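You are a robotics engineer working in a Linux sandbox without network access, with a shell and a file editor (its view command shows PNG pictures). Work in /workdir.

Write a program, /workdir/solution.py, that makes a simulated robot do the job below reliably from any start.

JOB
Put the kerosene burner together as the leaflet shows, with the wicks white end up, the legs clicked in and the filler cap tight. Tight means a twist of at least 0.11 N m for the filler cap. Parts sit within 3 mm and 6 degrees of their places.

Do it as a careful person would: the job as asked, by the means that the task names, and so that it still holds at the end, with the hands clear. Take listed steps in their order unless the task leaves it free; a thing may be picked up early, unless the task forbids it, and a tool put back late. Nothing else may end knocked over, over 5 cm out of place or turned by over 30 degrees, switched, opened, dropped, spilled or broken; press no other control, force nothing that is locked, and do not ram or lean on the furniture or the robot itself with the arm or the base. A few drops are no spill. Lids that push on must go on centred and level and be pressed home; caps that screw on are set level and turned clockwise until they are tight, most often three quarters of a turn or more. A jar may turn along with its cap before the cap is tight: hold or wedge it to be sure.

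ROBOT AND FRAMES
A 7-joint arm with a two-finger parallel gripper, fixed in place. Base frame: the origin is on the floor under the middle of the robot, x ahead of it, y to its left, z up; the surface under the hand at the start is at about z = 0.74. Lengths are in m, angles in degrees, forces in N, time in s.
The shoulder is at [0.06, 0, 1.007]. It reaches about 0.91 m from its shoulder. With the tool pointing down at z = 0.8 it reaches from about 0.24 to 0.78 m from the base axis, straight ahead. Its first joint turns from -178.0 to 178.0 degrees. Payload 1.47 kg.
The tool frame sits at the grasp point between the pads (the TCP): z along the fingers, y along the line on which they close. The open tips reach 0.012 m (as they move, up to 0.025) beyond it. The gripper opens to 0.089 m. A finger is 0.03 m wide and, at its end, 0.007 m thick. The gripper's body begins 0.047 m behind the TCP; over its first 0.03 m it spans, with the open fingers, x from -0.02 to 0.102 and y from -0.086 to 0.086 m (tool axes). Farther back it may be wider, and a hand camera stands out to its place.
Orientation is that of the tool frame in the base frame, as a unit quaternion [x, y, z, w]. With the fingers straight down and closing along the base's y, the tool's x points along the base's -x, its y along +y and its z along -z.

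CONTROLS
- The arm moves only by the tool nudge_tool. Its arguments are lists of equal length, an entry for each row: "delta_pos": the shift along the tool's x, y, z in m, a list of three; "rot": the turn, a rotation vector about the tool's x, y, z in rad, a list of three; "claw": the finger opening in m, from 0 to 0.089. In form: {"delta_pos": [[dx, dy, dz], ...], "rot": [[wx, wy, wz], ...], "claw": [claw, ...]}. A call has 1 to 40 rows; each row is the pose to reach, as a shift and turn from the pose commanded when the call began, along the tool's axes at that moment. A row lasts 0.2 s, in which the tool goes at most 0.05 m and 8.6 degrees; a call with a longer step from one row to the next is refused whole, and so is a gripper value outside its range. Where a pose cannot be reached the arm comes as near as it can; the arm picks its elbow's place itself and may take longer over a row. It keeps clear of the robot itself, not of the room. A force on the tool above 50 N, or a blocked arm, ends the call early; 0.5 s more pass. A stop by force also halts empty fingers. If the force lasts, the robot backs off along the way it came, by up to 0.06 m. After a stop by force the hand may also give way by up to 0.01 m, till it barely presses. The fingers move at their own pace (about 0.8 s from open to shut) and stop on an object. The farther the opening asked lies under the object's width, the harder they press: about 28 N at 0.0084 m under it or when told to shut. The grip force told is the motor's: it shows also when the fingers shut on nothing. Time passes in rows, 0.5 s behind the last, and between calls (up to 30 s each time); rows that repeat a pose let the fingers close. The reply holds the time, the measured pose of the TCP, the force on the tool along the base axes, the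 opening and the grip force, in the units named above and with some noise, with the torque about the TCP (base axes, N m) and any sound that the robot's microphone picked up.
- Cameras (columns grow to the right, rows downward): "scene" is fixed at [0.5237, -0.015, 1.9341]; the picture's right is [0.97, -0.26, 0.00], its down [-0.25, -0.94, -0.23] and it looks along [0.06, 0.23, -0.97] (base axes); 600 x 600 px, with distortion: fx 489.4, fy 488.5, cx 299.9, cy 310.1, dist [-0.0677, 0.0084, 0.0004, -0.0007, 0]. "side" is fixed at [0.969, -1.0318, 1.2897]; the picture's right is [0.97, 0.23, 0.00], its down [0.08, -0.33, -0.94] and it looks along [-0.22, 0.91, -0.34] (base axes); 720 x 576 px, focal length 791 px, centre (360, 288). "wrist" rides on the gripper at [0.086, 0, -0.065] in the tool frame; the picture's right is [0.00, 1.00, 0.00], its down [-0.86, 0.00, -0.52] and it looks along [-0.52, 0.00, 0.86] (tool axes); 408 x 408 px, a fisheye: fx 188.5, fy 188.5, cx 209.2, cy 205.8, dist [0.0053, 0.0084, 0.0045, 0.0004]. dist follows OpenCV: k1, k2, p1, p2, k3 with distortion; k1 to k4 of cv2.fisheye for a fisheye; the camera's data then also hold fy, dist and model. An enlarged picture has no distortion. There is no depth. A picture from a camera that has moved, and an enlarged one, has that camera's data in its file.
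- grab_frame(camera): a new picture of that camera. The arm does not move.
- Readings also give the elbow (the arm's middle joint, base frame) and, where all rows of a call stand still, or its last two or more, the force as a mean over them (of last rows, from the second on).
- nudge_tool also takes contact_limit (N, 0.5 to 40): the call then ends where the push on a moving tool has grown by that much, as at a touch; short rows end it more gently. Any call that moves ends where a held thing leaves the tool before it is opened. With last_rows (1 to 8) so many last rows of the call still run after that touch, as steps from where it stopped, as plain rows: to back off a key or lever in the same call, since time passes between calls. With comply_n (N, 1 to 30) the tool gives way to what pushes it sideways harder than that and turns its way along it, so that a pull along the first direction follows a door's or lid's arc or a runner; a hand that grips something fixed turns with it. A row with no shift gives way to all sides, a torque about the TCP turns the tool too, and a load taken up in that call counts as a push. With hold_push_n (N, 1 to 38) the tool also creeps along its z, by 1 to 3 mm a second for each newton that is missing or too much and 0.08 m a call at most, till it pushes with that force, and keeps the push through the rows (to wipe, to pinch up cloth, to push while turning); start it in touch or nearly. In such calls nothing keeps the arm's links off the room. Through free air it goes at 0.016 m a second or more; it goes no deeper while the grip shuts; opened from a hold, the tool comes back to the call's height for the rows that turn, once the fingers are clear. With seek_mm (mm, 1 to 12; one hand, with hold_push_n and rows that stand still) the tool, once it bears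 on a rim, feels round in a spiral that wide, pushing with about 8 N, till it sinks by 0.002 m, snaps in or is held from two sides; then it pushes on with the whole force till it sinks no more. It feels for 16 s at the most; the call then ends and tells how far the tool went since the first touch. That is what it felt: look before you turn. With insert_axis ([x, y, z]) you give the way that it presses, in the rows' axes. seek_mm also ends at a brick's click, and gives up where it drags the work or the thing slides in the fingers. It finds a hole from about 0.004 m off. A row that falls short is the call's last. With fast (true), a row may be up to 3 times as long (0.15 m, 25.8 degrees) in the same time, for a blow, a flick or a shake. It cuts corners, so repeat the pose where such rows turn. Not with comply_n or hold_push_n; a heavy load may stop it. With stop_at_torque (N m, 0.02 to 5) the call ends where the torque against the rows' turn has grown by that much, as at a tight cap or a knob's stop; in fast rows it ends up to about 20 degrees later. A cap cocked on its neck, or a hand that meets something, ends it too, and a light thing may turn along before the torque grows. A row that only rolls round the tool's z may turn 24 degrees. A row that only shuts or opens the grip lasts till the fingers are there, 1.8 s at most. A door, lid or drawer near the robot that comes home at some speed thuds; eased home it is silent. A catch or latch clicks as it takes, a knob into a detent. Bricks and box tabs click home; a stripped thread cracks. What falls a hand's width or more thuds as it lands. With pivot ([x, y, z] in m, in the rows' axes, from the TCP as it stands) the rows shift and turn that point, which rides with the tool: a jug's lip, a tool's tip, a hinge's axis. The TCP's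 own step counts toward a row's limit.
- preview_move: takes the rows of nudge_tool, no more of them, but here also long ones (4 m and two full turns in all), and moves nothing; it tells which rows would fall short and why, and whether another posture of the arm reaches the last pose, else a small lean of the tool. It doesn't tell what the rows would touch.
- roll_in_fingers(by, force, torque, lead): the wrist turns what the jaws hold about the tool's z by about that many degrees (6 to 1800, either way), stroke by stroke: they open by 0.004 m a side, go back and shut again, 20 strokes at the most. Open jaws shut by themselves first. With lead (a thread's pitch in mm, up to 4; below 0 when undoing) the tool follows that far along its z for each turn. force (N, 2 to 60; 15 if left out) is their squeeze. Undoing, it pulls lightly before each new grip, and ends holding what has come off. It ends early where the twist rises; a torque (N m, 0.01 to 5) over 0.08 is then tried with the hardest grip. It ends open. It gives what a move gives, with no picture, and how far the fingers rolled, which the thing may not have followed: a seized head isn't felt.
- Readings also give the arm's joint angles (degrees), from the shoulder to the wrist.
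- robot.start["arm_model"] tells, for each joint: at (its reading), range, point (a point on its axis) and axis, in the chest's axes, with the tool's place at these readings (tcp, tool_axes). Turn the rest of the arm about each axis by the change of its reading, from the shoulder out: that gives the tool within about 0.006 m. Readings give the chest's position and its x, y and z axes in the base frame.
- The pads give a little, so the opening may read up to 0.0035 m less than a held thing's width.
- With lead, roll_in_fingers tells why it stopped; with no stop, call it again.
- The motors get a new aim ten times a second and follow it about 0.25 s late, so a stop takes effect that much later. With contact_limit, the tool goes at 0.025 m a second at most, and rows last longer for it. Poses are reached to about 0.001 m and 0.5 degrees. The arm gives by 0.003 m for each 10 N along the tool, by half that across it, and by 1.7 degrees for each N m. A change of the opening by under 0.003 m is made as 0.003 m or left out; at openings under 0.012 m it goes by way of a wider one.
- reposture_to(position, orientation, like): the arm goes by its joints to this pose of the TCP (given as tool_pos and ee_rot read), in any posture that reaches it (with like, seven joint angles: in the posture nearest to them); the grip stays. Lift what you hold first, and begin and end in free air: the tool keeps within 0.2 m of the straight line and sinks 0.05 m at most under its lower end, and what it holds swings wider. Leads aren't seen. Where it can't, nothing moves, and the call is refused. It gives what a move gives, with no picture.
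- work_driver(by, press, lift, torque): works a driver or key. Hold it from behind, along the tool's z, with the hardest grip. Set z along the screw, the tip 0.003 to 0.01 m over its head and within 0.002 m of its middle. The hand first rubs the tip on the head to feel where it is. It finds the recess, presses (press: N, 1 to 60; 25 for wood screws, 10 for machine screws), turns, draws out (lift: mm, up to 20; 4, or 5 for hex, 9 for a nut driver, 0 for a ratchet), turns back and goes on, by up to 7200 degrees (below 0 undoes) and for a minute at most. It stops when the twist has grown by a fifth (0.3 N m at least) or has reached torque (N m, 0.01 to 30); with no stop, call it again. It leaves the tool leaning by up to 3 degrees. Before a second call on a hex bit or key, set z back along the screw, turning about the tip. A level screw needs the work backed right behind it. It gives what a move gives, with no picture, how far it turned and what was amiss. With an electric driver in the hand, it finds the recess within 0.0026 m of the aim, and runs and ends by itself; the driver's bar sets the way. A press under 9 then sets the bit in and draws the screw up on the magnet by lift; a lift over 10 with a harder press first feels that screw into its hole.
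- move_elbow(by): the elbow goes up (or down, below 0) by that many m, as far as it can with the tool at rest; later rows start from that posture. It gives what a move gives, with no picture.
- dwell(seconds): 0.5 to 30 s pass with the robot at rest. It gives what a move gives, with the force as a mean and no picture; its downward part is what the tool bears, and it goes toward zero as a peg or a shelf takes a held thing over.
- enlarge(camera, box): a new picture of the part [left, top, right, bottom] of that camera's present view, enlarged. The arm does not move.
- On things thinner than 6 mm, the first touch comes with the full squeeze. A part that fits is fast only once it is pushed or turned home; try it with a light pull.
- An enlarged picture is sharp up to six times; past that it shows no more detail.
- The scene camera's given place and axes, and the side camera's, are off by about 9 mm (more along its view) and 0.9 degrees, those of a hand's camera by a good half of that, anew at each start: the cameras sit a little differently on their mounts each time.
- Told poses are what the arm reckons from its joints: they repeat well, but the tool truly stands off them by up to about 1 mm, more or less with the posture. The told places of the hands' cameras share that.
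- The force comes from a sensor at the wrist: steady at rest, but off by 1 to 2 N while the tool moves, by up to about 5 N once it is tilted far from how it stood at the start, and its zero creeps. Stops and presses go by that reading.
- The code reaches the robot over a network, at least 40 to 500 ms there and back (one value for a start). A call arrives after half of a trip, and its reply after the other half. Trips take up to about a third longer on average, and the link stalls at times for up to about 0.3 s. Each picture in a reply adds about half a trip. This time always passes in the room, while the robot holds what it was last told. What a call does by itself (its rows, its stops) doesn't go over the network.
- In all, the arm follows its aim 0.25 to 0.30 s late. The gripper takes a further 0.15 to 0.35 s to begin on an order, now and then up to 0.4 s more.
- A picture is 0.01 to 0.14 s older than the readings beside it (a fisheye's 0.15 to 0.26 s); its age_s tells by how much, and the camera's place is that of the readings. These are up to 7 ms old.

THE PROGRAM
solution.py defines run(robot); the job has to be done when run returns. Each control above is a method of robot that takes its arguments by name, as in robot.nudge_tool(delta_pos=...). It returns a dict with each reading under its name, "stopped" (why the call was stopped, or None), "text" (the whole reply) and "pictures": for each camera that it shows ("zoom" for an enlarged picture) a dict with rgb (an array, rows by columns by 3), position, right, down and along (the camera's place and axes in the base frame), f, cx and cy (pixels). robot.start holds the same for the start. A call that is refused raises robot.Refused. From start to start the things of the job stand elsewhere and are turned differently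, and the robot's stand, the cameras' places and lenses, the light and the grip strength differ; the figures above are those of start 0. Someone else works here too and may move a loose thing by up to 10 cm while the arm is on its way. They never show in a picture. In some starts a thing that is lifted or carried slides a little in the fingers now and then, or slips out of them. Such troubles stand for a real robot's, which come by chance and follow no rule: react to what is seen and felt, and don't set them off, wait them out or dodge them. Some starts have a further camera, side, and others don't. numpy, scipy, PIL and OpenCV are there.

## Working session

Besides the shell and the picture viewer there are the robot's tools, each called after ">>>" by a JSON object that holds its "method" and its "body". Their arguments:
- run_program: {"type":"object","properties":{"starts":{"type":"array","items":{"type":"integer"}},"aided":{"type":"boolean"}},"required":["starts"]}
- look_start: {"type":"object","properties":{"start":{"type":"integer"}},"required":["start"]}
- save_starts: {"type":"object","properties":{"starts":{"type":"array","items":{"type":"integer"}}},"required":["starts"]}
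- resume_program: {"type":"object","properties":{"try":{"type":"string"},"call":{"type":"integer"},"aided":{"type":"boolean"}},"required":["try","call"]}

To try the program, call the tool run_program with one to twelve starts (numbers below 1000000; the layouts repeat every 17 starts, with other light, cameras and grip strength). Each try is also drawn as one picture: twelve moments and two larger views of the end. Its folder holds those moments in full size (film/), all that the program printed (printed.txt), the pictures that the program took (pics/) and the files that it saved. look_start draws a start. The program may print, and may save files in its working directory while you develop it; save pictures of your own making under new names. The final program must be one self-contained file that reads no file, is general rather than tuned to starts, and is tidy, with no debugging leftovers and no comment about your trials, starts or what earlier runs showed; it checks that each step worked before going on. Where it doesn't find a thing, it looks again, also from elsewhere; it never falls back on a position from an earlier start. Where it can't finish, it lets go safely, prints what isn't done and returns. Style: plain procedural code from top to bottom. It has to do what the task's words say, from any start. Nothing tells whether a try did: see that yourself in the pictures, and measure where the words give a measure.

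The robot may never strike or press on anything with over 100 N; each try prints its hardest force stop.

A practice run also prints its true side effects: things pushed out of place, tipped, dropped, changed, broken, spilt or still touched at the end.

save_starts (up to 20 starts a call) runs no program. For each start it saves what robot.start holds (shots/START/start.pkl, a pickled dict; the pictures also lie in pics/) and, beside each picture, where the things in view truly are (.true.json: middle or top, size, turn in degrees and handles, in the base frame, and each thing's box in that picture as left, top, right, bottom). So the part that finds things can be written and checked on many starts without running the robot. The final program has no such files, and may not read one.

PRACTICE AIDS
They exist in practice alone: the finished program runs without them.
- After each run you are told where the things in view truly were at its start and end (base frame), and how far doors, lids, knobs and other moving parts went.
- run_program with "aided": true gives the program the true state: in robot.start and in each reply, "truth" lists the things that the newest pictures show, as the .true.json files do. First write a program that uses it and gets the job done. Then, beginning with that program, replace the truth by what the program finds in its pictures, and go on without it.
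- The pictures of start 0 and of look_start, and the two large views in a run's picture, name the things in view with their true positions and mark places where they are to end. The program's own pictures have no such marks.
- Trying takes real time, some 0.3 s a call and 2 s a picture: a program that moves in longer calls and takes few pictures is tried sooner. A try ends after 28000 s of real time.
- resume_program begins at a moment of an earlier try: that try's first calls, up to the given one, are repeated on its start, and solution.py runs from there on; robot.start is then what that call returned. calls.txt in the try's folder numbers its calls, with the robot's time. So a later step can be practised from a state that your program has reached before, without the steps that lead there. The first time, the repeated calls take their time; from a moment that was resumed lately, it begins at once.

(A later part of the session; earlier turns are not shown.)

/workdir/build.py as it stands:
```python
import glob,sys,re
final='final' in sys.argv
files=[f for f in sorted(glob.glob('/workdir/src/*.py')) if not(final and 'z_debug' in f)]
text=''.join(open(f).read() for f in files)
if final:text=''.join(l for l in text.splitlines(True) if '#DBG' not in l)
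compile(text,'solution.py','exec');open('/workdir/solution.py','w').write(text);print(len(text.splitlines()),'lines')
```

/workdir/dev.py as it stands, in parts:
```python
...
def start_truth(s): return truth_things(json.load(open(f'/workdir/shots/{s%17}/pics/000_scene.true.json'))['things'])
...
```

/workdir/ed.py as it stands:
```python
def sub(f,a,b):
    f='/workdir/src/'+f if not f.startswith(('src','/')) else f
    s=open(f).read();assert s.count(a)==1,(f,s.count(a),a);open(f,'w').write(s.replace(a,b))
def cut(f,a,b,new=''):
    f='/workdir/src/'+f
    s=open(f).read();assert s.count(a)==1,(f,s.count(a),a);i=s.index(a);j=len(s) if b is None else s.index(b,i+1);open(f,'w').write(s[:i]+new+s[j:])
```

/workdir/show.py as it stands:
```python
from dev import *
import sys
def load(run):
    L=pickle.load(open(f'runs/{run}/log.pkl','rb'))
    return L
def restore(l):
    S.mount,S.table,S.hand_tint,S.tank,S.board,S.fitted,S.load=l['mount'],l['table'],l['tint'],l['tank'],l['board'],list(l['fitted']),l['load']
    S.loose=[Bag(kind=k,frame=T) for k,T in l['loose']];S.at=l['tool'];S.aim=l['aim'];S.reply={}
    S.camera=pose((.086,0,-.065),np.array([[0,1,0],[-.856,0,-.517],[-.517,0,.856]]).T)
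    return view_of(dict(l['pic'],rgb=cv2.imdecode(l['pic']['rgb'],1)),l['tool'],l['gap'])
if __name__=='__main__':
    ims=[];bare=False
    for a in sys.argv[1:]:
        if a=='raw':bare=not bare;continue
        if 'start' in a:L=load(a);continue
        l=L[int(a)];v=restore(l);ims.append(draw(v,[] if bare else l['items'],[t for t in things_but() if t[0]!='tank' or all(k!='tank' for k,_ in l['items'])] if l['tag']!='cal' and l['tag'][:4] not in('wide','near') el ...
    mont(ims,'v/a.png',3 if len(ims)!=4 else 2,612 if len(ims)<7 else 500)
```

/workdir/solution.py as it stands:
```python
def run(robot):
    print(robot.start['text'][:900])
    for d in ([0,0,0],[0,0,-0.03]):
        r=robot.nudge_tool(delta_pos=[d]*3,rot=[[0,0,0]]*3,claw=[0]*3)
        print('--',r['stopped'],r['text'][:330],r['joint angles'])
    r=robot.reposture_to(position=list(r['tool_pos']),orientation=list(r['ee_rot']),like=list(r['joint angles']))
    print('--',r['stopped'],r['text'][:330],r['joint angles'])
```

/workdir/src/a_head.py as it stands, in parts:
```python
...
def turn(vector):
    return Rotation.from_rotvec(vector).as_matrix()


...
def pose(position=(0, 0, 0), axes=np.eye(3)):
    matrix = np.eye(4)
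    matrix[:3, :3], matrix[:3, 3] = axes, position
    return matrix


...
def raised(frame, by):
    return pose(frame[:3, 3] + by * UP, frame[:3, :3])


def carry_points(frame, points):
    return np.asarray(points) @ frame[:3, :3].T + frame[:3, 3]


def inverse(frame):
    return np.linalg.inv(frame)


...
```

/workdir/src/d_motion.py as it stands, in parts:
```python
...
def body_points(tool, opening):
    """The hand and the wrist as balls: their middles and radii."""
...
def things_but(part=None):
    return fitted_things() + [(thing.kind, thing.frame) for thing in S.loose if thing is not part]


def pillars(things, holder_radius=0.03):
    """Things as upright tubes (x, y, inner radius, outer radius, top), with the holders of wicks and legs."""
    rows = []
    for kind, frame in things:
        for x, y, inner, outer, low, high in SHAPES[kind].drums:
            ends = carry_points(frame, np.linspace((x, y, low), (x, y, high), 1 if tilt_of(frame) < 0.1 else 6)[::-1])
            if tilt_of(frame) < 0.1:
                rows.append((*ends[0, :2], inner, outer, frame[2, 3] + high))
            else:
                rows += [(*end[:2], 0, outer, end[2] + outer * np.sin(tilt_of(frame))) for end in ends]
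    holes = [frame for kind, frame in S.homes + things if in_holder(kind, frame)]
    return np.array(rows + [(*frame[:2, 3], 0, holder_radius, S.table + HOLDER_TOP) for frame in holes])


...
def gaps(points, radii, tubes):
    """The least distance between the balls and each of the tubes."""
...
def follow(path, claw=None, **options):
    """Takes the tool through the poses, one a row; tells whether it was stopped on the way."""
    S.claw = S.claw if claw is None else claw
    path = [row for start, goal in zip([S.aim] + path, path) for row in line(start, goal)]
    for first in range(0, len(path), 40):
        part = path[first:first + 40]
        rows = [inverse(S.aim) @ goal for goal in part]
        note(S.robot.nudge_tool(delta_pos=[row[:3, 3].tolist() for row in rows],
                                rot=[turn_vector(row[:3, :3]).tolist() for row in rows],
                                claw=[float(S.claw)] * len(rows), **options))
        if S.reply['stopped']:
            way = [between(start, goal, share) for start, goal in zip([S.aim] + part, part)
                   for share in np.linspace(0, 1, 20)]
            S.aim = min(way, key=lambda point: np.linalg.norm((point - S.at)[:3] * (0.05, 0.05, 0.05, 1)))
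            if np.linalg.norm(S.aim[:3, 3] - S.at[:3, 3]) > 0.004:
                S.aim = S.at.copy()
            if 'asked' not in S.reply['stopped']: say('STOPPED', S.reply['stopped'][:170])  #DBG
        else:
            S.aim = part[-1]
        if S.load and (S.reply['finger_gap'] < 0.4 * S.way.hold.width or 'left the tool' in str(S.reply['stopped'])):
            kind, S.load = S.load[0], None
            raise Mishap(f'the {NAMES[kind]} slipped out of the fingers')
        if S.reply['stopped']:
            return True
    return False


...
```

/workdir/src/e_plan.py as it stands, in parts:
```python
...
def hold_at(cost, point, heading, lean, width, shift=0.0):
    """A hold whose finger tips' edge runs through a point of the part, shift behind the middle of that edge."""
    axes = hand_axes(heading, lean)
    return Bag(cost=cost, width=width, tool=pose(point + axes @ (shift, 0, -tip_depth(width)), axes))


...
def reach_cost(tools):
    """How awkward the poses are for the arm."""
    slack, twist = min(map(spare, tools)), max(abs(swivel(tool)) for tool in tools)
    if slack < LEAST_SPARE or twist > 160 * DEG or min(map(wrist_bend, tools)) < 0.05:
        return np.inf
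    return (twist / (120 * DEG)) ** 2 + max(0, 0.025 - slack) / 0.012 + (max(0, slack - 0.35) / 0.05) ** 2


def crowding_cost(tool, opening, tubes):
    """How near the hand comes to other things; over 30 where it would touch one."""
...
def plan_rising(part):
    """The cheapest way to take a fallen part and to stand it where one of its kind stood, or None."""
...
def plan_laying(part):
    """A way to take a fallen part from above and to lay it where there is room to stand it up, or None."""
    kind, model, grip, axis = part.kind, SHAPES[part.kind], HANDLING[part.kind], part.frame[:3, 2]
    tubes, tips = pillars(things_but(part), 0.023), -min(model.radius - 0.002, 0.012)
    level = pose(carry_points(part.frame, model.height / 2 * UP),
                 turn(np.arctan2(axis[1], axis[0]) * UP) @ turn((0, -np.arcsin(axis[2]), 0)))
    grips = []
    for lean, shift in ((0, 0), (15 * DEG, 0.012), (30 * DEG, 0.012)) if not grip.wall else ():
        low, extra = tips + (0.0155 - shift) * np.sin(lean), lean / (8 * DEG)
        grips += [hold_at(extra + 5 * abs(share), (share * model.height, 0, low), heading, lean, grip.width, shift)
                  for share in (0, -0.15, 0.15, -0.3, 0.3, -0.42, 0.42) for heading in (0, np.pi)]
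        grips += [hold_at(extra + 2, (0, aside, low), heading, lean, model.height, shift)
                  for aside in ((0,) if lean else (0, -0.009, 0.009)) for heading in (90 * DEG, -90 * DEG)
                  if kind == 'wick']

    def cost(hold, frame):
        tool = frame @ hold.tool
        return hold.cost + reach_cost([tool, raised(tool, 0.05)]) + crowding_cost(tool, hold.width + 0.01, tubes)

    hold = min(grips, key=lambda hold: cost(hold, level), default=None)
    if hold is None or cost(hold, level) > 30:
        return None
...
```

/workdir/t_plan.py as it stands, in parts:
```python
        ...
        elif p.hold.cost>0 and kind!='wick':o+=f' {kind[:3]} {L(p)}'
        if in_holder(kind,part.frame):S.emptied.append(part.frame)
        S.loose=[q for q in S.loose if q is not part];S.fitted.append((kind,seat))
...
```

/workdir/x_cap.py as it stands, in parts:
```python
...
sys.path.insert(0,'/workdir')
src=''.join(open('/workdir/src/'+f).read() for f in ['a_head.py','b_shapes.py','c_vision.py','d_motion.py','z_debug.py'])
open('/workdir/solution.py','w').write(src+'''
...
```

>>> {"method": "resume_program", "body": {"try": "032_start133", "call": 274}}

```text
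start 133: the program ran to its end; ended at 600 s after 3 calls; force stops 0; side effects: ks leg2 is still touched; picture: runs/033_start133/film.png
truly, at the start (base frame, m): kerosene tank middle [0.667, 0.152, 0.788], turned -42.0 degrees; wick tube middle [0.354, 0.298, 0.771], turned -43.0 degrees; wick tube middle [0.385, 0.269, 0.771], turned -43.0 degrees; wick tube middle [0.415, 0.24, 0.771], turned -43.0 degrees; wick tube middle [0.383, 0.328, 0.771], turned -43.0 degrees; wick tube middle [0.414, 0.299, 0.771], turned -43.0 degrees; wick tube middle [0.444, 0.27, 0.771], turned -43.0 degrees; inner flame tube middle [0.24, 0.337, 0.775], turned 74.0 degrees; outer flame tube middle [0.722, 0.4, 0.778], turned 178.0 degrees; burner jacket middle [0.494, 0.556, 0.788], turned -6.0 degrees; flame spreader middle [0.875, -0.263, 0.752], turned -98.0 degrees; pot ring middle [0.926, -0.028, 0.756], turned -40.0 degrees; burner leg middle [0.692, -0.092, 0.813], turned -37.0 degrees; burner leg middle [0.732, -0.122, 0.813], turned -37.0 degrees; burner leg middle [0.772, -0.152, 0.813], turned -37.0 degrees; filler cap middle [0.529, 0.026, 0.748], turned -140.0 degrees
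truly, at the end (base frame, m): kerosene tank middle [0.667, 0.151, 0.788], turned -42.0 degrees; wick tube middle [0.696, 0.132, 0.833], turned -131.0 degrees; wick tube middle [0.703, 0.165, 0.833], turned 13.0 degrees; wick tube middle [0.678, 0.188, 0.833], turned -106.0 degrees; wick tube middle [0.645, 0.178, 0.833], turned -71.0 degrees; wick tube middle [0.637, 0.143, 0.833], turned -26.0 degrees; wick tube middle [0.433, 0.321, 0.746], turned 39.0 degrees; inner flame tube middle [0.24, 0.337, 0.775], turned 74.0 degrees; outer flame tube middle [0.722, 0.4, 0.778], turned 178.0 degrees; burner jacket middle [0.494, 0.556, 0.788], turned -6.0 degrees; flame spreader middle [0.875, -0.263, 0.752], turned -98.0 degrees; pot ring middle [0.926, -0.028, 0.756], turned -40.0 degrees; burner leg middle [0.735, 0.227, 0.869], turned -9.0 degrees; burner leg middle [0.7, 0.062, 0.869], turned -26.0 degrees; burner leg middle [0.706, -0.158, 0.986], turned -34.0 degrees; filler cap middle [0.529, 0.026, 0.748], turned -140.0 degrees
time_s: 596.5
tool_pos: [0.7108, -0.1765, 1.0327]
ee_rot: [0.977, -0.108, 0.044, -0.177]
wrist_force: [0.0, 0.2, -0.8]
torque: [-0.03, 0.0, 0.0]
finger_gap: 0.0148
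finger_force: 27.8
joint angles: [-25.5, 55.7, 10.3, 25.1, 12.7, 99.2, -5.0]
elbow: [0.3089, -0.1081, 1.1291]
out of reach, approached as far as the arm can: row 11 (row 11: the arm is stretched; short by 0.028 m and 0.0 degrees)
joints allow a turn about the tool's z of: [180.0, -170.0]
chest position: [-0.0001, -0.0001, 1.0071]
chest axes: [[1.0, 0.0, 0.0], [0.0, 1.0, 0.0], [0.0, 0.0, 1.0]]
-- None time_s: 597.7
tool_pos: [0.7108, -0.1764, 1.0328]
ee_rot: [0.977, -0.108, 0.044, -0.177]
wrist_force: [0.1, 0.2, -0.8]
mean force: [0.04, 0.18, -0.82]
torque: [-0.04, 0.0, 0.0]
finger_gap: 0.0148
finger_force: 27.6
joint angles: [-25.5, 55.7, 10.2, 25.1, 12.7, 99.2, -5.0]
elbow: [0.309, -0.1081, 1.1299]
joints allow a turn about [-25.5, 55.7, 10.2, 25.1, 12.7, 99.2, -5.0]
-- None time_s: 598.6
tool_pos: [0.7086, -0.1769, 1.0358]
ee_rot: [0.977, -0.108, 0.044, -0.177]
wrist_force: [0.2, 0.2, -1.1]
torque: [0.0, 0.02, 0.01]
finger_gap: 0.0148
finger_force: 27.6
joint angles: [-25.6, 55.3, 10.2, 25.2, 12.7, 99.6, -5.0]
elbow: [0.3081, -0.1089, 1.131]
out of reach, approached as far as the arm can: row 1 (ro [-25.6, 55.3, 10.2, 25.2, 12.7, 99.6, -5.0]
-- None time_s: 599.5
tool_pos: [0.7086, -0.1769, 1.0353]
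ee_rot: [0.977, -0.108, 0.044, -0.177]
wrist_force: [0.1, 0.2, -1.1]
torque: [0.0, 0.0, 0.0]
finger_gap: 0.0148
finger_force: 27.5
joint angles: [-25.6, 54.0, 9.3, 27.6, 13.6, 98.5, -5.5]
elbow: [0.305, -0.1079, 1.1369]
chest position: [-0.0001, -0.0001, 1.0071]
chest axes: [[1.0 [-25.6, 54.0, 9.3, 27.6, 13.6, 98.5, -5.5]
```

```bash
cd /workdir && sed -i 's/if in_holder(kind,part.frame):S.emptied.append(part.frame)/S.homes.append((kind,part.frame))/' t_plan.py && (python3 t_plan.py 0 1 2 3 4 5 6 7 8 > o1 & python3 t_plan.py 9 10 11 12 13 14 15 16 > o2; wait) && cat o1 o2 | sed 's/ [0-9.]*s]/]/g; s/ [0-9]*s$//' > v/plan_before.txt
python3 - <<'E'
from ed import *
sub('d_motion.py','''        if S.reply['stopped']:
            way = [''','''        short = 'out of reach' in S.reply['text']
        if short:
            S.aim = S.at.copy()
            say('SHORT', [row for row in S.reply['text'].splitlines() if 'out of reach' in row])  #DBG
        elif S.reply['stopped']:
            way = [''')
sub('d_motion.py','''        if S.reply['stopped']:
            return True
    return False''','''        if short or S.reply['stopped']:
            return True
    return False''')
sub('d_motion.py','''one a row; tells whether it was stopped on the way."""''','''one a row; tells whether it was stopped or fell short on the way."""''')
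sub('d_motion.py','''rows.append((*ends[0, :2], inner, outer, frame[2, 3] + high))''','''rows.append((*ends[0, :2], inner * (kind == 'ring'), outer, frame[2, 3] + high))''')
sub('d_motion.py','''    """Things as upright tubes (x, y, inner radius, outer radius, top), with the holders of wicks and legs."""''','''    """Things and holders as upright tubes (x, y, inner radius, outer radius, top); only the ring counts as hollow."""''')
sub('e_plan.py','''for aside in ((0,) if lean else (0, -0.009, 0.009)) for heading in (90 * DEG, -90 * DEG)
                  if kind == 'wick']''','''for aside in ((0,) if lean else (0, -0.007, 0.007, -0.013, 0.013))
                  for heading in (90 * DEG, -90 * DEG) if kind == 'wick']''')
sub('e_plan.py','''hold_at(extra + 2, (0, aside, low)''','''hold_at(extra + 2 + 100 * abs(aside), (0, aside, low)''')
E
(python3 t_plan.py 0 1 2 3 4 5 6 7 8 > o1 & python3 t_plan.py 9 10 11 12 13 14 15 16 > o2; wait); cat o1 o2 | sed 's/ [0-9.]*s]/]/g; s/ [0-9]*s$//' > v/plan_after.txt; diff v/plan_before.txt v/plan_after.txt && echo same; cat v/plan_after.txt | cut -c1-170
cat > t_a4.py <<'E'
from show import *
import dev
for run,i in (('032_start130',44),('032_start133',44),('032_start135',74)):
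    L=load(run);l=L[i];restore(l)
    kind,frame=l['items'][0]
    S.homes=[(kind,f) for k,f in start_truth(int(run.split('start')[1])%17) if k==kind]
    part=Bag(kind=kind,frame=frame)
    a,b=plan_rising(part),plan_laying(part)
    print(run,a and (a.hold.cost,np.degrees(np.arcsin(a.hold.tool[2,0]))),b and (b.hold.cost,b.hold.width))
E
python3 t_a4.py
```

```text
7c7
< 6: cap L5 spr L20 leg L10 leg L10 rin L15
---
> 6: cap L5 spr L25 leg L10 leg L10 rin L15
9c9
< 8: spr L15 rin L10
---
> 8: spr L10 rin L10
0: spr L30 leg L20 leg L5 rin L20
1: cap L10
2: spr L30 leg L10 leg L15 [L40 slide L15 w0.039 45mm -50deg] rin L5
3: spr L35 leg L20 [L30 slide L15 w0.006 45mm -40deg] rin L5
4: out L15
5: spr L10 leg L10 rin L10
6: cap L5 spr L25 leg L10 leg L10 rin L15
7:
8: spr L10 rin L10
9: spr L40 leg L5 rin L15
10: spr L15 leg L20 leg L15 [L30 slide L20 w0.006 45mm 40deg] rin L10
11: spr L10 [L40 slide L0 w0.039 45mm -60deg]
12: spr L45 leg L15 leg L5 leg L5 rin L20
13: spr L30 jac L15 leg L20 [None slide L20 w0.039 45mm 60deg] rin L10
14: out L15 spr L45 leg L20 leg L10 leg L10 [None slide L40 w0.039 45mm -40deg] rin L20
15: cap L5 spr L35 leg L20 leg L5 [L45 slide L10 w0.039 45mm -60deg] rin L5
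16: spr L40 leg L10 leg L5 rin L25
032_start130 None (0.0, 0.012)
032_start133 None None
032_start135 None None
```

```bash
cd /workdir && cat > t_a2.py <<'E'
from show import *
run,i=('032_start133',44)
L=load(run);l=L[i];restore(l)
kind,frame=l['items'][0]
S.homes=[(kind,f) for k,f in start_truth(133%17) if k==kind]
part=Bag(kind=kind,frame=frame)
model,grip,axis=SHAPES[kind],HANDLING[kind],frame[:3,2]
tubes,tips=pillars(things_but(part),0.023),-min(model.radius-0.002,0.012)
level=pose(carry_points(frame,model.height/2*UP),turn(np.arctan2(axis[1],axis[0])*UP)@turn((0,-np.arcsin(axis[2]),0)))
print(level[:3,3],[carry_points(inverse(level),f[:3,3])[:2] for k,f in S.homes])
for aside in (0,-.007,.007,-.013,.013):
    for h in (90*DEG,-90*DEG):
        hold=hold_at(0,(0,aside,tips),h,0,model.height,0)
        tool=level@hold.tool;pts,r=body_points(tool,.065);g=gaps(pts,r,tubes)
        print(aside,round(h),'%.1f'%reach_cost([tool,raised(tool,.05)]),'%.1f'%crowding_cost(tool,hold.width+.01,tubes),np.sort(g)[:2],end=' | ')
    print()
E
python3 t_a2.py
```

```text
[0.434 0.32  0.746] [array([0.032, 0.077]), array([-0.01,  0.07]), array([-0.051,  0.064]), array([0.038, 0.035]), array([-0.004,  0.029]), array([-0.046,  0.023])]
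0 2 inf 54.4 [-0.013 -0.003] | 0 -2 0.0 54.4 [-0.013 -0.003] | 
-0.007 2 inf 42.0 [-0.007  0.004] | -0.007 -2 0.0 42.0 [-0.007  0.004] | 
0.007 2 inf 64.5 [-0.015 -0.01 ] | 0.007 -2 0.0 64.5 [-0.015 -0.01 ] | 
-0.013 2 inf 35.2 [-0.001  0.01 ] | -0.013 -2 0.0 35.2 [-0.001  0.01 ] | 
0.013 2 inf 71.2 [-0.015 -0.015] | 0.013 -2 0.0 71.2 [-0.015 -0.015] | 
```

```bash
cd /workdir && python3 - <<'E'
from ed import *
sub('e_plan.py','pillars(things_but(part), 0.023)','pillars(things_but(part), 0.021)')
sub('e_plan.py','-0.013, 0.013))','-0.0135, 0.0135))')
E
python3 t_a4.py; sed -n '/^def plan_laying/,/^def seats/p' src/e_plan.py; python3 build.py && cat x_lay.py >> solution.py
```

```text
032_start130 None (0.0, 0.012)
032_start133 None (3.35, np.float64(0.055))
032_start135 None None
def plan_laying(part):
    """A way to take a fallen part from above and to lay it where there is room to stand it up, or None."""
    kind, model, grip, axis = part.kind, SHAPES[part.kind], HANDLING[part.kind], part.frame[:3, 2]
    tubes, tips = pillars(things_but(part), 0.021), -min(model.radius - 0.002, 0.012)
    level = pose(carry_points(part.frame, model.height / 2 * UP),
                 turn(np.arctan2(axis[1], axis[0]) * UP) @ turn((0, -np.arcsin(axis[2]), 0)))
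    grips = []
    for lean, shift in ((0, 0), (15 * DEG, 0.012), (30 * DEG, 0.012)) if not grip.wall else ():
        low, extra = tips + (0.0155 - shift) * np.sin(lean), lean / (8 * DEG)
        grips += [hold_at(extra + 5 * abs(share), (share * model.height, 0, low), heading, lean, grip.width, shift)
                  for share in (0, -0.15, 0.15, -0.3, 0.3, -0.42, 0.42) for heading in (0, np.pi)]
        grips += [hold_at(extra + 2 + 100 * abs(aside), (0, aside, low), heading, lean, model.height, shift)
                  for aside in ((0,) if lean else (0, -0.007, 0.007, -0.0135, 0.0135))
                  for heading in (90 * DEG, -90 * DEG) if kind == 'wick']

    def cost(hold, frame):
        tool = frame @ hold.tool
        return hold.cost + reach_cost([tool, raised(tool, 0.05)]) + crowding_cost(tool, hold.width + 0.01, tubes)

    hold = min(grips, key=lambda hold: cost(hold, level), default=None)
    if hold is None or cost(hold, level) > 30:
        return None
    for spot in free_spots(tubes)[:8]:
        for side in (180, 120, -120, 60, -60, 0):
            laid = upright(*(spot + model.radius * UP), bearing(spot) + side * DEG)
            end = laid @ inverse(level) @ part.frame
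            points = hull_points(kind, end)
            if (gaps(points, np.zeros(len(points)), tubes).min() > 0.01 and cost(hold, laid) < 10
                    and plan_rising(Bag(kind=kind, frame=end))):
                hold.tool = inverse(part.frame) @ level @ hold.tool
                return Bag(hold=hold, start=part.frame, end=end, opening=hold.width + 0.01)
    return None


def seats():
1932 lines
```

>>> {"method": "run_program", "body": {"starts": [133,130,131,138]}}

```text
start 133: the program ran to its end; ended at 693 s after 326 calls; force stops 0; side effects: none; picture: runs/034_start133/film.png
truly, at the start (base frame, m): kerosene tank middle [0.667, 0.152, 0.788], turned -42.0 degrees; wick tube middle [0.354, 0.298, 0.771], turned -43.0 degrees; wick tube middle [0.385, 0.269, 0.771], turned -43.0 degrees; wick tube middle [0.415, 0.24, 0.771], turned -43.0 degrees; wick tube middle [0.383, 0.328, 0.771], turned -43.0 degrees; wick tube middle [0.414, 0.299, 0.771], turned -43.0 degrees; wick tube middle [0.444, 0.27, 0.771], turned -43.0 degrees; inner flame tube middle [0.24, 0.337, 0.775], turned 74.0 degrees; outer flame tube middle [0.722, 0.4, 0.778], turned 178.0 degrees; burner jacket middle [0.494, 0.556, 0.788], turned -6.0 degrees; flame spreader middle [0.875, -0.263, 0.752], turned -98.0 degrees; pot ring middle [0.926, -0.028, 0.756], turned -40.0 degrees; burner leg middle [0.692, -0.092, 0.813], turned -37.0 degrees; burner leg middle [0.732, -0.122, 0.813], turned -37.0 degrees; burner leg middle [0.772, -0.152, 0.813], turned -37.0 degrees; filler cap middle [0.529, 0.026, 0.748], turned -140.0 degrees
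truly, at the end (base frame, m): kerosene tank middle [0.667, 0.152, 0.788], turned -42.0 degrees; wick tube middle [0.696, 0.132, 0.833], turned -130.0 degrees; wick tube middle [0.703, 0.165, 0.833], turned -25.0 degrees; wick tube middle [0.678, 0.189, 0.833], turned -106.0 degrees; wick tube middle [0.645, 0.178, 0.833], turned -70.0 degrees; wick tube middle [0.637, 0.144, 0.833], turned -25.0 degrees; wick tube middle [0.663, 0.121, 0.833], turned -83.0 degrees; inner flame tube middle [0.24, 0.337, 0.775], turned 74.0 degrees; outer flame tube middle [0.722, 0.4, 0.778], turned 178.0 degrees; burner jacket middle [0.494, 0.556, 0.788], turned -6.0 degrees; flame spreader middle [0.875, -0.263, 0.752], turned -98.0 degrees; pot ring middle [0.926, -0.028, 0.756], turned -40.0 degrees; burner leg middle [0.735, 0.227, 0.869], turned -14.0 degrees; burner leg middle [0.7, 0.062, 0.869], turned -23.0 degrees; burner leg middle [0.818, -0.077, 0.748], turned -155.0 degrees; filler cap middle [0.529, 0.026, 0.748], turned -140.0 degrees
wick: gripped wick 0.0119 28.00 lean 0,MISHAP dropped wick,gripped wick 0.0119 27.90 lean 0
leg: gripped leg 0.0148 28.00 lean 10,MISHAP dropped leg,MISHAP there is no way to stand the burner leg,MISHAP there is no way to stand the burner leg,MISHAP there is no way to stand the burner leg,MISHAP there is no way to stand the burner leg!FAIL

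start 130: the program ran to its end; ended at 956 s after 399 calls; force stops 0; side effects: none; picture: runs/034_start130/film.png
truly, at the start (base frame, m): kerosene tank middle [0.568, 0.146, 0.788], turned 44.0 degrees; wick tube middle [0.243, 0.248, 0.771], turned -41.0 degrees; wick tube middle [0.275, 0.22, 0.771], turned -41.0 degrees; wick tube middle [0.307, 0.193, 0.771], turned -41.0 degrees; wick tube middle [0.27, 0.28, 0.771], turned -41.0 degrees; wick tube middle [0.302, 0.252, 0.771], turned -41.0 degrees; wick tube middle [0.334, 0.225, 0.771], turned -41.0 degrees; inner flame tube middle [0.333, 0.47, 0.775], turned 136.0 degrees; outer flame tube middle [0.47, 0.351, 0.778], turned 67.0 degrees; burner jacket middle [0.508, 0.546, 0.788], turned 149.0 degrees; flame spreader middle [0.754, -0.264, 0.752], turned 151.0 degrees; pot ring middle [0.857, 0.009, 0.756], turned -27.0 degrees; burner leg middle [0.61, -0.067, 0.813], turned -46.0 degrees; burner leg middle [0.645, -0.103, 0.813], turned -46.0 degrees; burner leg middle [0.68, -0.139, 0.813], turned -46.0 degrees; filler cap middle [0.524, -0.073, 0.748], turned 128.0 degrees
truly, at the end (base frame, m): kerosene tank middle [0.568, 0.146, 0.788], turned 44.0 degrees; wick tube middle [0.557, 0.182, 0.833], turned -96.0 degrees; wick tube middle [0.59, 0.173, 0.833], turned -12.0 degrees; wick tube middle [0.532, 0.159, 0.833], turned -49.0 degrees; wick tube middle [0.572, 0.115, 0.833], turned -95.0 degrees; wick tube middle [0.54, 0.126, 0.833], turned 34.0 degrees; wick tube middle [0.598, 0.14, 0.833], turned -54.0 degrees; inner flame tube middle [0.333, 0.47, 0.775], turned 136.0 degrees; outer flame tube middle [0.47, 0.351, 0.778], turned 67.0 degrees; burner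 jacket middle [0.508, 0.546, 0.788], turned 149.0 degrees; flame spreader middle [0.754, -0.264, 0.752], turned 151.0 degrees; pot ring middle [0.857, 0.009, 0.756], turned -27.0 degrees; burner leg middle [0.659, 0.172, 0.869], turned -22.0 degrees; burner leg middle [0.498, 0.219, 0.869], turned -7.0 degrees; burner leg middle [0.538, 0.056, 0.869], turned -168.0 degrees; filler cap middle [0.524, -0.073, 0.748], turned 128.0 degrees
wick: gripped wick 0.0115 28.20 lean 0,MISHAP dropped wick,gripped wick 0.0115 28.10 lean 75,gripped wick 0.0115 27.40 lean 75,gripped wick 0.012 28.20 lean 0
leg: gripped leg 0.0149 27.80 lean 0,MISHAP dropped leg,gripped leg 0.0144 28.10 lean 90,gripped leg 0.0144 28.00 lean 85,gripped leg 0.0149 27.60 lean 0

start 131: the program ran to its end; ended at 692 s after 339 calls; force stops 0; side effects: none; picture: runs/034_start131/film.png
truly, at the start (base frame, m): kerosene tank middle [0.646, 0.132, 0.788], turned -35.0 degrees; wick tube middle [0.316, 0.267, 0.771], turned -43.0 degrees; wick tube middle [0.347, 0.238, 0.771], turned -43.0 degrees; wick tube middle [0.377, 0.21, 0.771], turned -43.0 degrees; wick tube middle [0.345, 0.298, 0.771], turned -43.0 degrees; wick tube middle [0.375, 0.269, 0.771], turned -43.0 degrees; wick tube middle [0.406, 0.24, 0.771], turned -43.0 degrees; inner flame tube middle [0.357, 0.399, 0.775], turned 89.0 degrees; outer flame tube middle [0.526, 0.334, 0.778], turned 177.0 degrees; burner jacket middle [0.426, 0.52, 0.788], turned 117.0 degrees; flame spreader middle [0.848, -0.278, 0.752], turned 68.0 degrees; pot ring middle [0.882, -0.066, 0.756], turned -133.0 degrees; burner leg middle [0.673, -0.141, 0.813], turned -51.0 degrees; burner leg middle [0.704, -0.18, 0.813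], turned -51.0 degrees; burner leg middle [0.735, -0.219, 0.813], turned -51.0 degrees; filler cap middle [0.567, -0.05, 0.748], turned 69.0 degrees
truly, at the end (base frame, m): kerosene tank middle [0.647, 0.132, 0.788], turned -35.0 degrees; wick tube middle [0.678, 0.116, 0.833], turned -124.0 degrees; wick tube middle [0.681, 0.149, 0.833], turned -18.0 degrees; wick tube middle [0.652, 0.17, 0.833], turned -94.0 degrees; wick tube middle [0.621, 0.155, 0.833], turned -71.0 degrees; wick tube middle [0.618, 0.12, 0.833], turned -18.0 degrees; wick tube middle [0.646, 0.101, 0.833], turned 131.0 degrees; inner flame tube middle [0.357, 0.399, 0.775], turned 89.0 degrees; outer flame tube middle [0.526, 0.334, 0.778], turned 177.0 degrees; burner jacket middle [0.426, 0.52, 0.788], turned 117.0 degrees; flame spreader middle [0.848, -0.278, 0.752], turned 68.0 degrees; pot ring middle [0.882, -0.066, 0.756], turned -133.0 degrees; burner leg middle [0.705, 0.214, 0.869], turned -19.0 degrees; burner leg middle [0.69, 0.047, 0.869], turned -30.0 degrees; burner leg middle [0.553, 0.144, 0.869], turned -18.0 degrees; filler cap middle [0.567, -0.05, 0.748], turned 69.0 degrees
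wick: gripped wick 0.0122 28.00 lean 0,MISHAP dropped wick,gripped wick 0.0115 28.00 lean 90,gripped wick 0.0115 27.50 lean 30,gripped wick 0.0115 27.40 lean 0
leg: gripped leg 0.0147 27.40 lean 10,MISHAP the arm did not get where it was sent,gripped leg 0.0147 28.00 lean 10

start 138: the program ran to its end; ended at 726 s after 329 calls; force stops 0; side effects: none; picture: runs/034_start138/film.png
truly, at the start (base frame, m): kerosene tank middle [0.66, 0.146, 0.788], turned -133.0 degrees; wick tube middle [0.298, 0.213, 0.771], turned -56.0 degrees; wick tube middle [0.321, 0.178, 0.771], turned -56.0 degrees; wick tube middle [0.345, 0.143, 0.771], turned -56.0 degrees; wick tube middle [0.333, 0.236, 0.771], turned -56.0 degrees; wick tube middle [0.356, 0.202, 0.771], turned -56.0 degrees; wick tube middle [0.379, 0.167, 0.771], turned -56.0 degrees; inner flame tube middle [0.428, 0.251, 0.775], turned 30.0 degrees; outer flame tube middle [0.574, 0.389, 0.778], turned 119.0 degrees; burner jacket middle [0.305, 0.45, 0.788], turned -179.0 degrees; flame spreader middle [0.824, -0.287, 0.752], turned -83.0 degrees; pot ring middle [0.876, -0.085, 0.756], turned -42.0 degrees; burner leg middle [0.633, -0.084, 0.813], turned -49.0 degrees; burner leg middle [0.665, -0.122, 0.813], turned -49.0 degrees; burner leg middle [0.698, -0.16, 0.813], turned -49.0 degrees; filler cap middle [0.535, 0.002, 0.748], turned 165.0 degrees
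truly, at the end (base frame, m): kerosene tank middle [0.661, 0.146, 0.788], turned -133.0 degrees; wick tube middle [0.698, 0.135, 0.833], turned -69.0 degrees; wick tube middle [0.64, 0.118, 0.833], turned -8.0 degrees; wick tube middle [0.674, 0.11, 0.833], turned -72.0 degrees; wick tube middle [0.63, 0.151, 0.833], turned 121.0 degrees; wick tube middle [0.687, 0.168, 0.833], turned 177.0 degrees; wick tube middle [0.654, 0.176, 0.833], turned -65.0 degrees; inner flame tube middle [0.428, 0.251, 0.775], turned 30.0 degrees; outer flame tube middle [0.574, 0.389, 0.778], turned 119.0 degrees; burner jacket middle [0.305, 0.45, 0.788], turned -179.0 degrees; flame spreader middle [0.824, -0.287, 0.752], turned -83.0 degrees; pot ring middle [0.876, -0.085, 0.756], turned -42.0 degrees; burner leg middle [0.735, 0.077, 0.869], turned -32.0 degrees; burner leg middle [0.685, 0.238, 0.869], turned -25.0 degrees; burner leg middle [0.571, 0.114, 0.869], turned -27.0 degrees; filler cap middle [0.535, 0.002, 0.748], turned 165.0 degrees
wick: gripped wick 0.012 28.20 lean 0,MISHAP dropped wick,gripped wick 0.012 27.70 lean 90,gripped wick 0.012 27.40 lean 80,gripped wick 0.0115 27.50 lean 0
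leg: gripped leg 0.0149 28.30 lean 0,MISHAP the arm did not get where it was sent,gripped leg 0.0149 28.30 lean 0
```

```bash
cd /workdir && python3 build.py final && awk 'length>120{print FILENAME": "FNR": "length}' solution.py; grep -n -E "say\(|record\(|DBG|pickle|keep_|open\(|S\.note|truth|TODO" solution.py; python3 -m pyflakes solution.py 2>&1 | head; python3 - <<'E'
import ast,re
src=open('/workdir/solution.py').read();t=ast.parse(src)
names=[n.name for n in t.body if isinstance(n,(ast.FunctionDef,ast.ClassDef))]+[x.id for n in t.body if isinstance(n,ast.Assign) for g in n.targets for x in ast.walk(g) if isinstance(x,ast.Name)]
print('unused',[n for n in names if len(re.findall(r'\b'+n+r'\b',src))<2]);print('dups',{n for n in names if names.count(n)>1})
import builtins,symtable
def walk(tb):
    for s in tb.get_symbols():
        if s.is_global() and s.is_referenced():yield s.get_name()
    for c in tb.get_children():yield from walk(c)
ns={};exec(src,ns);print('undefined',{n for n in walk(symtable.symtable(src,'s','exec')) if n not in ns and not hasattr(builtins,n)})
E
grep -n "#" solution.py | grep -v -- "-----" ; cp solution.py old/final_035.py; cp -r src old/src_035
```

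```text
1847 lines
python3.13: No module named pyflakes
unused []
dups set()
undefined {'x', 'kind', 'z', 'k'}
20:S = Bag()  # the robot and all that is known of the room; filled by run()
96:# Each shape has its origin in the middle of its foot.
97:#   drums:  solid bodies (x, y, inner radius, outer radius, low, high)
98:#   rims:   circular edges (x, y, z, radius, half width of a thin wall or 0)
99:#   flanks: outlines of cylinders (x, y, radius, low, high)
100:#   bars:   straight edges (from, to)
101:#   marks:  what to expect in a picture (feature, points, weight); enough: the score that counts as seen
102:#   skin:   the colours of its surface (feature, points)
103:#   foot:   how high it stands over the table in its holder
232:# The leaflet's board: origin in the middle of its lower edge, x along it, leaning towards +y.
662:        view.tones = tints(view.image) * np.float32((80, 80, 10))  # colour alone tells a rod from its shadow
984:# width: what the fingers read on the part; depth: how far below its top the finger tips go;
985:# wide, release: how much wider they open to take it and to let it go; wall: radius at which a wall is pinched;
986:# entry, seat: the height of its foot over the tank's as it meets its place, and when it is home
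1240:SURE, VERY_SURE = 0.48, 0.62  # the share of a thing's edges that must agree with a picture
```

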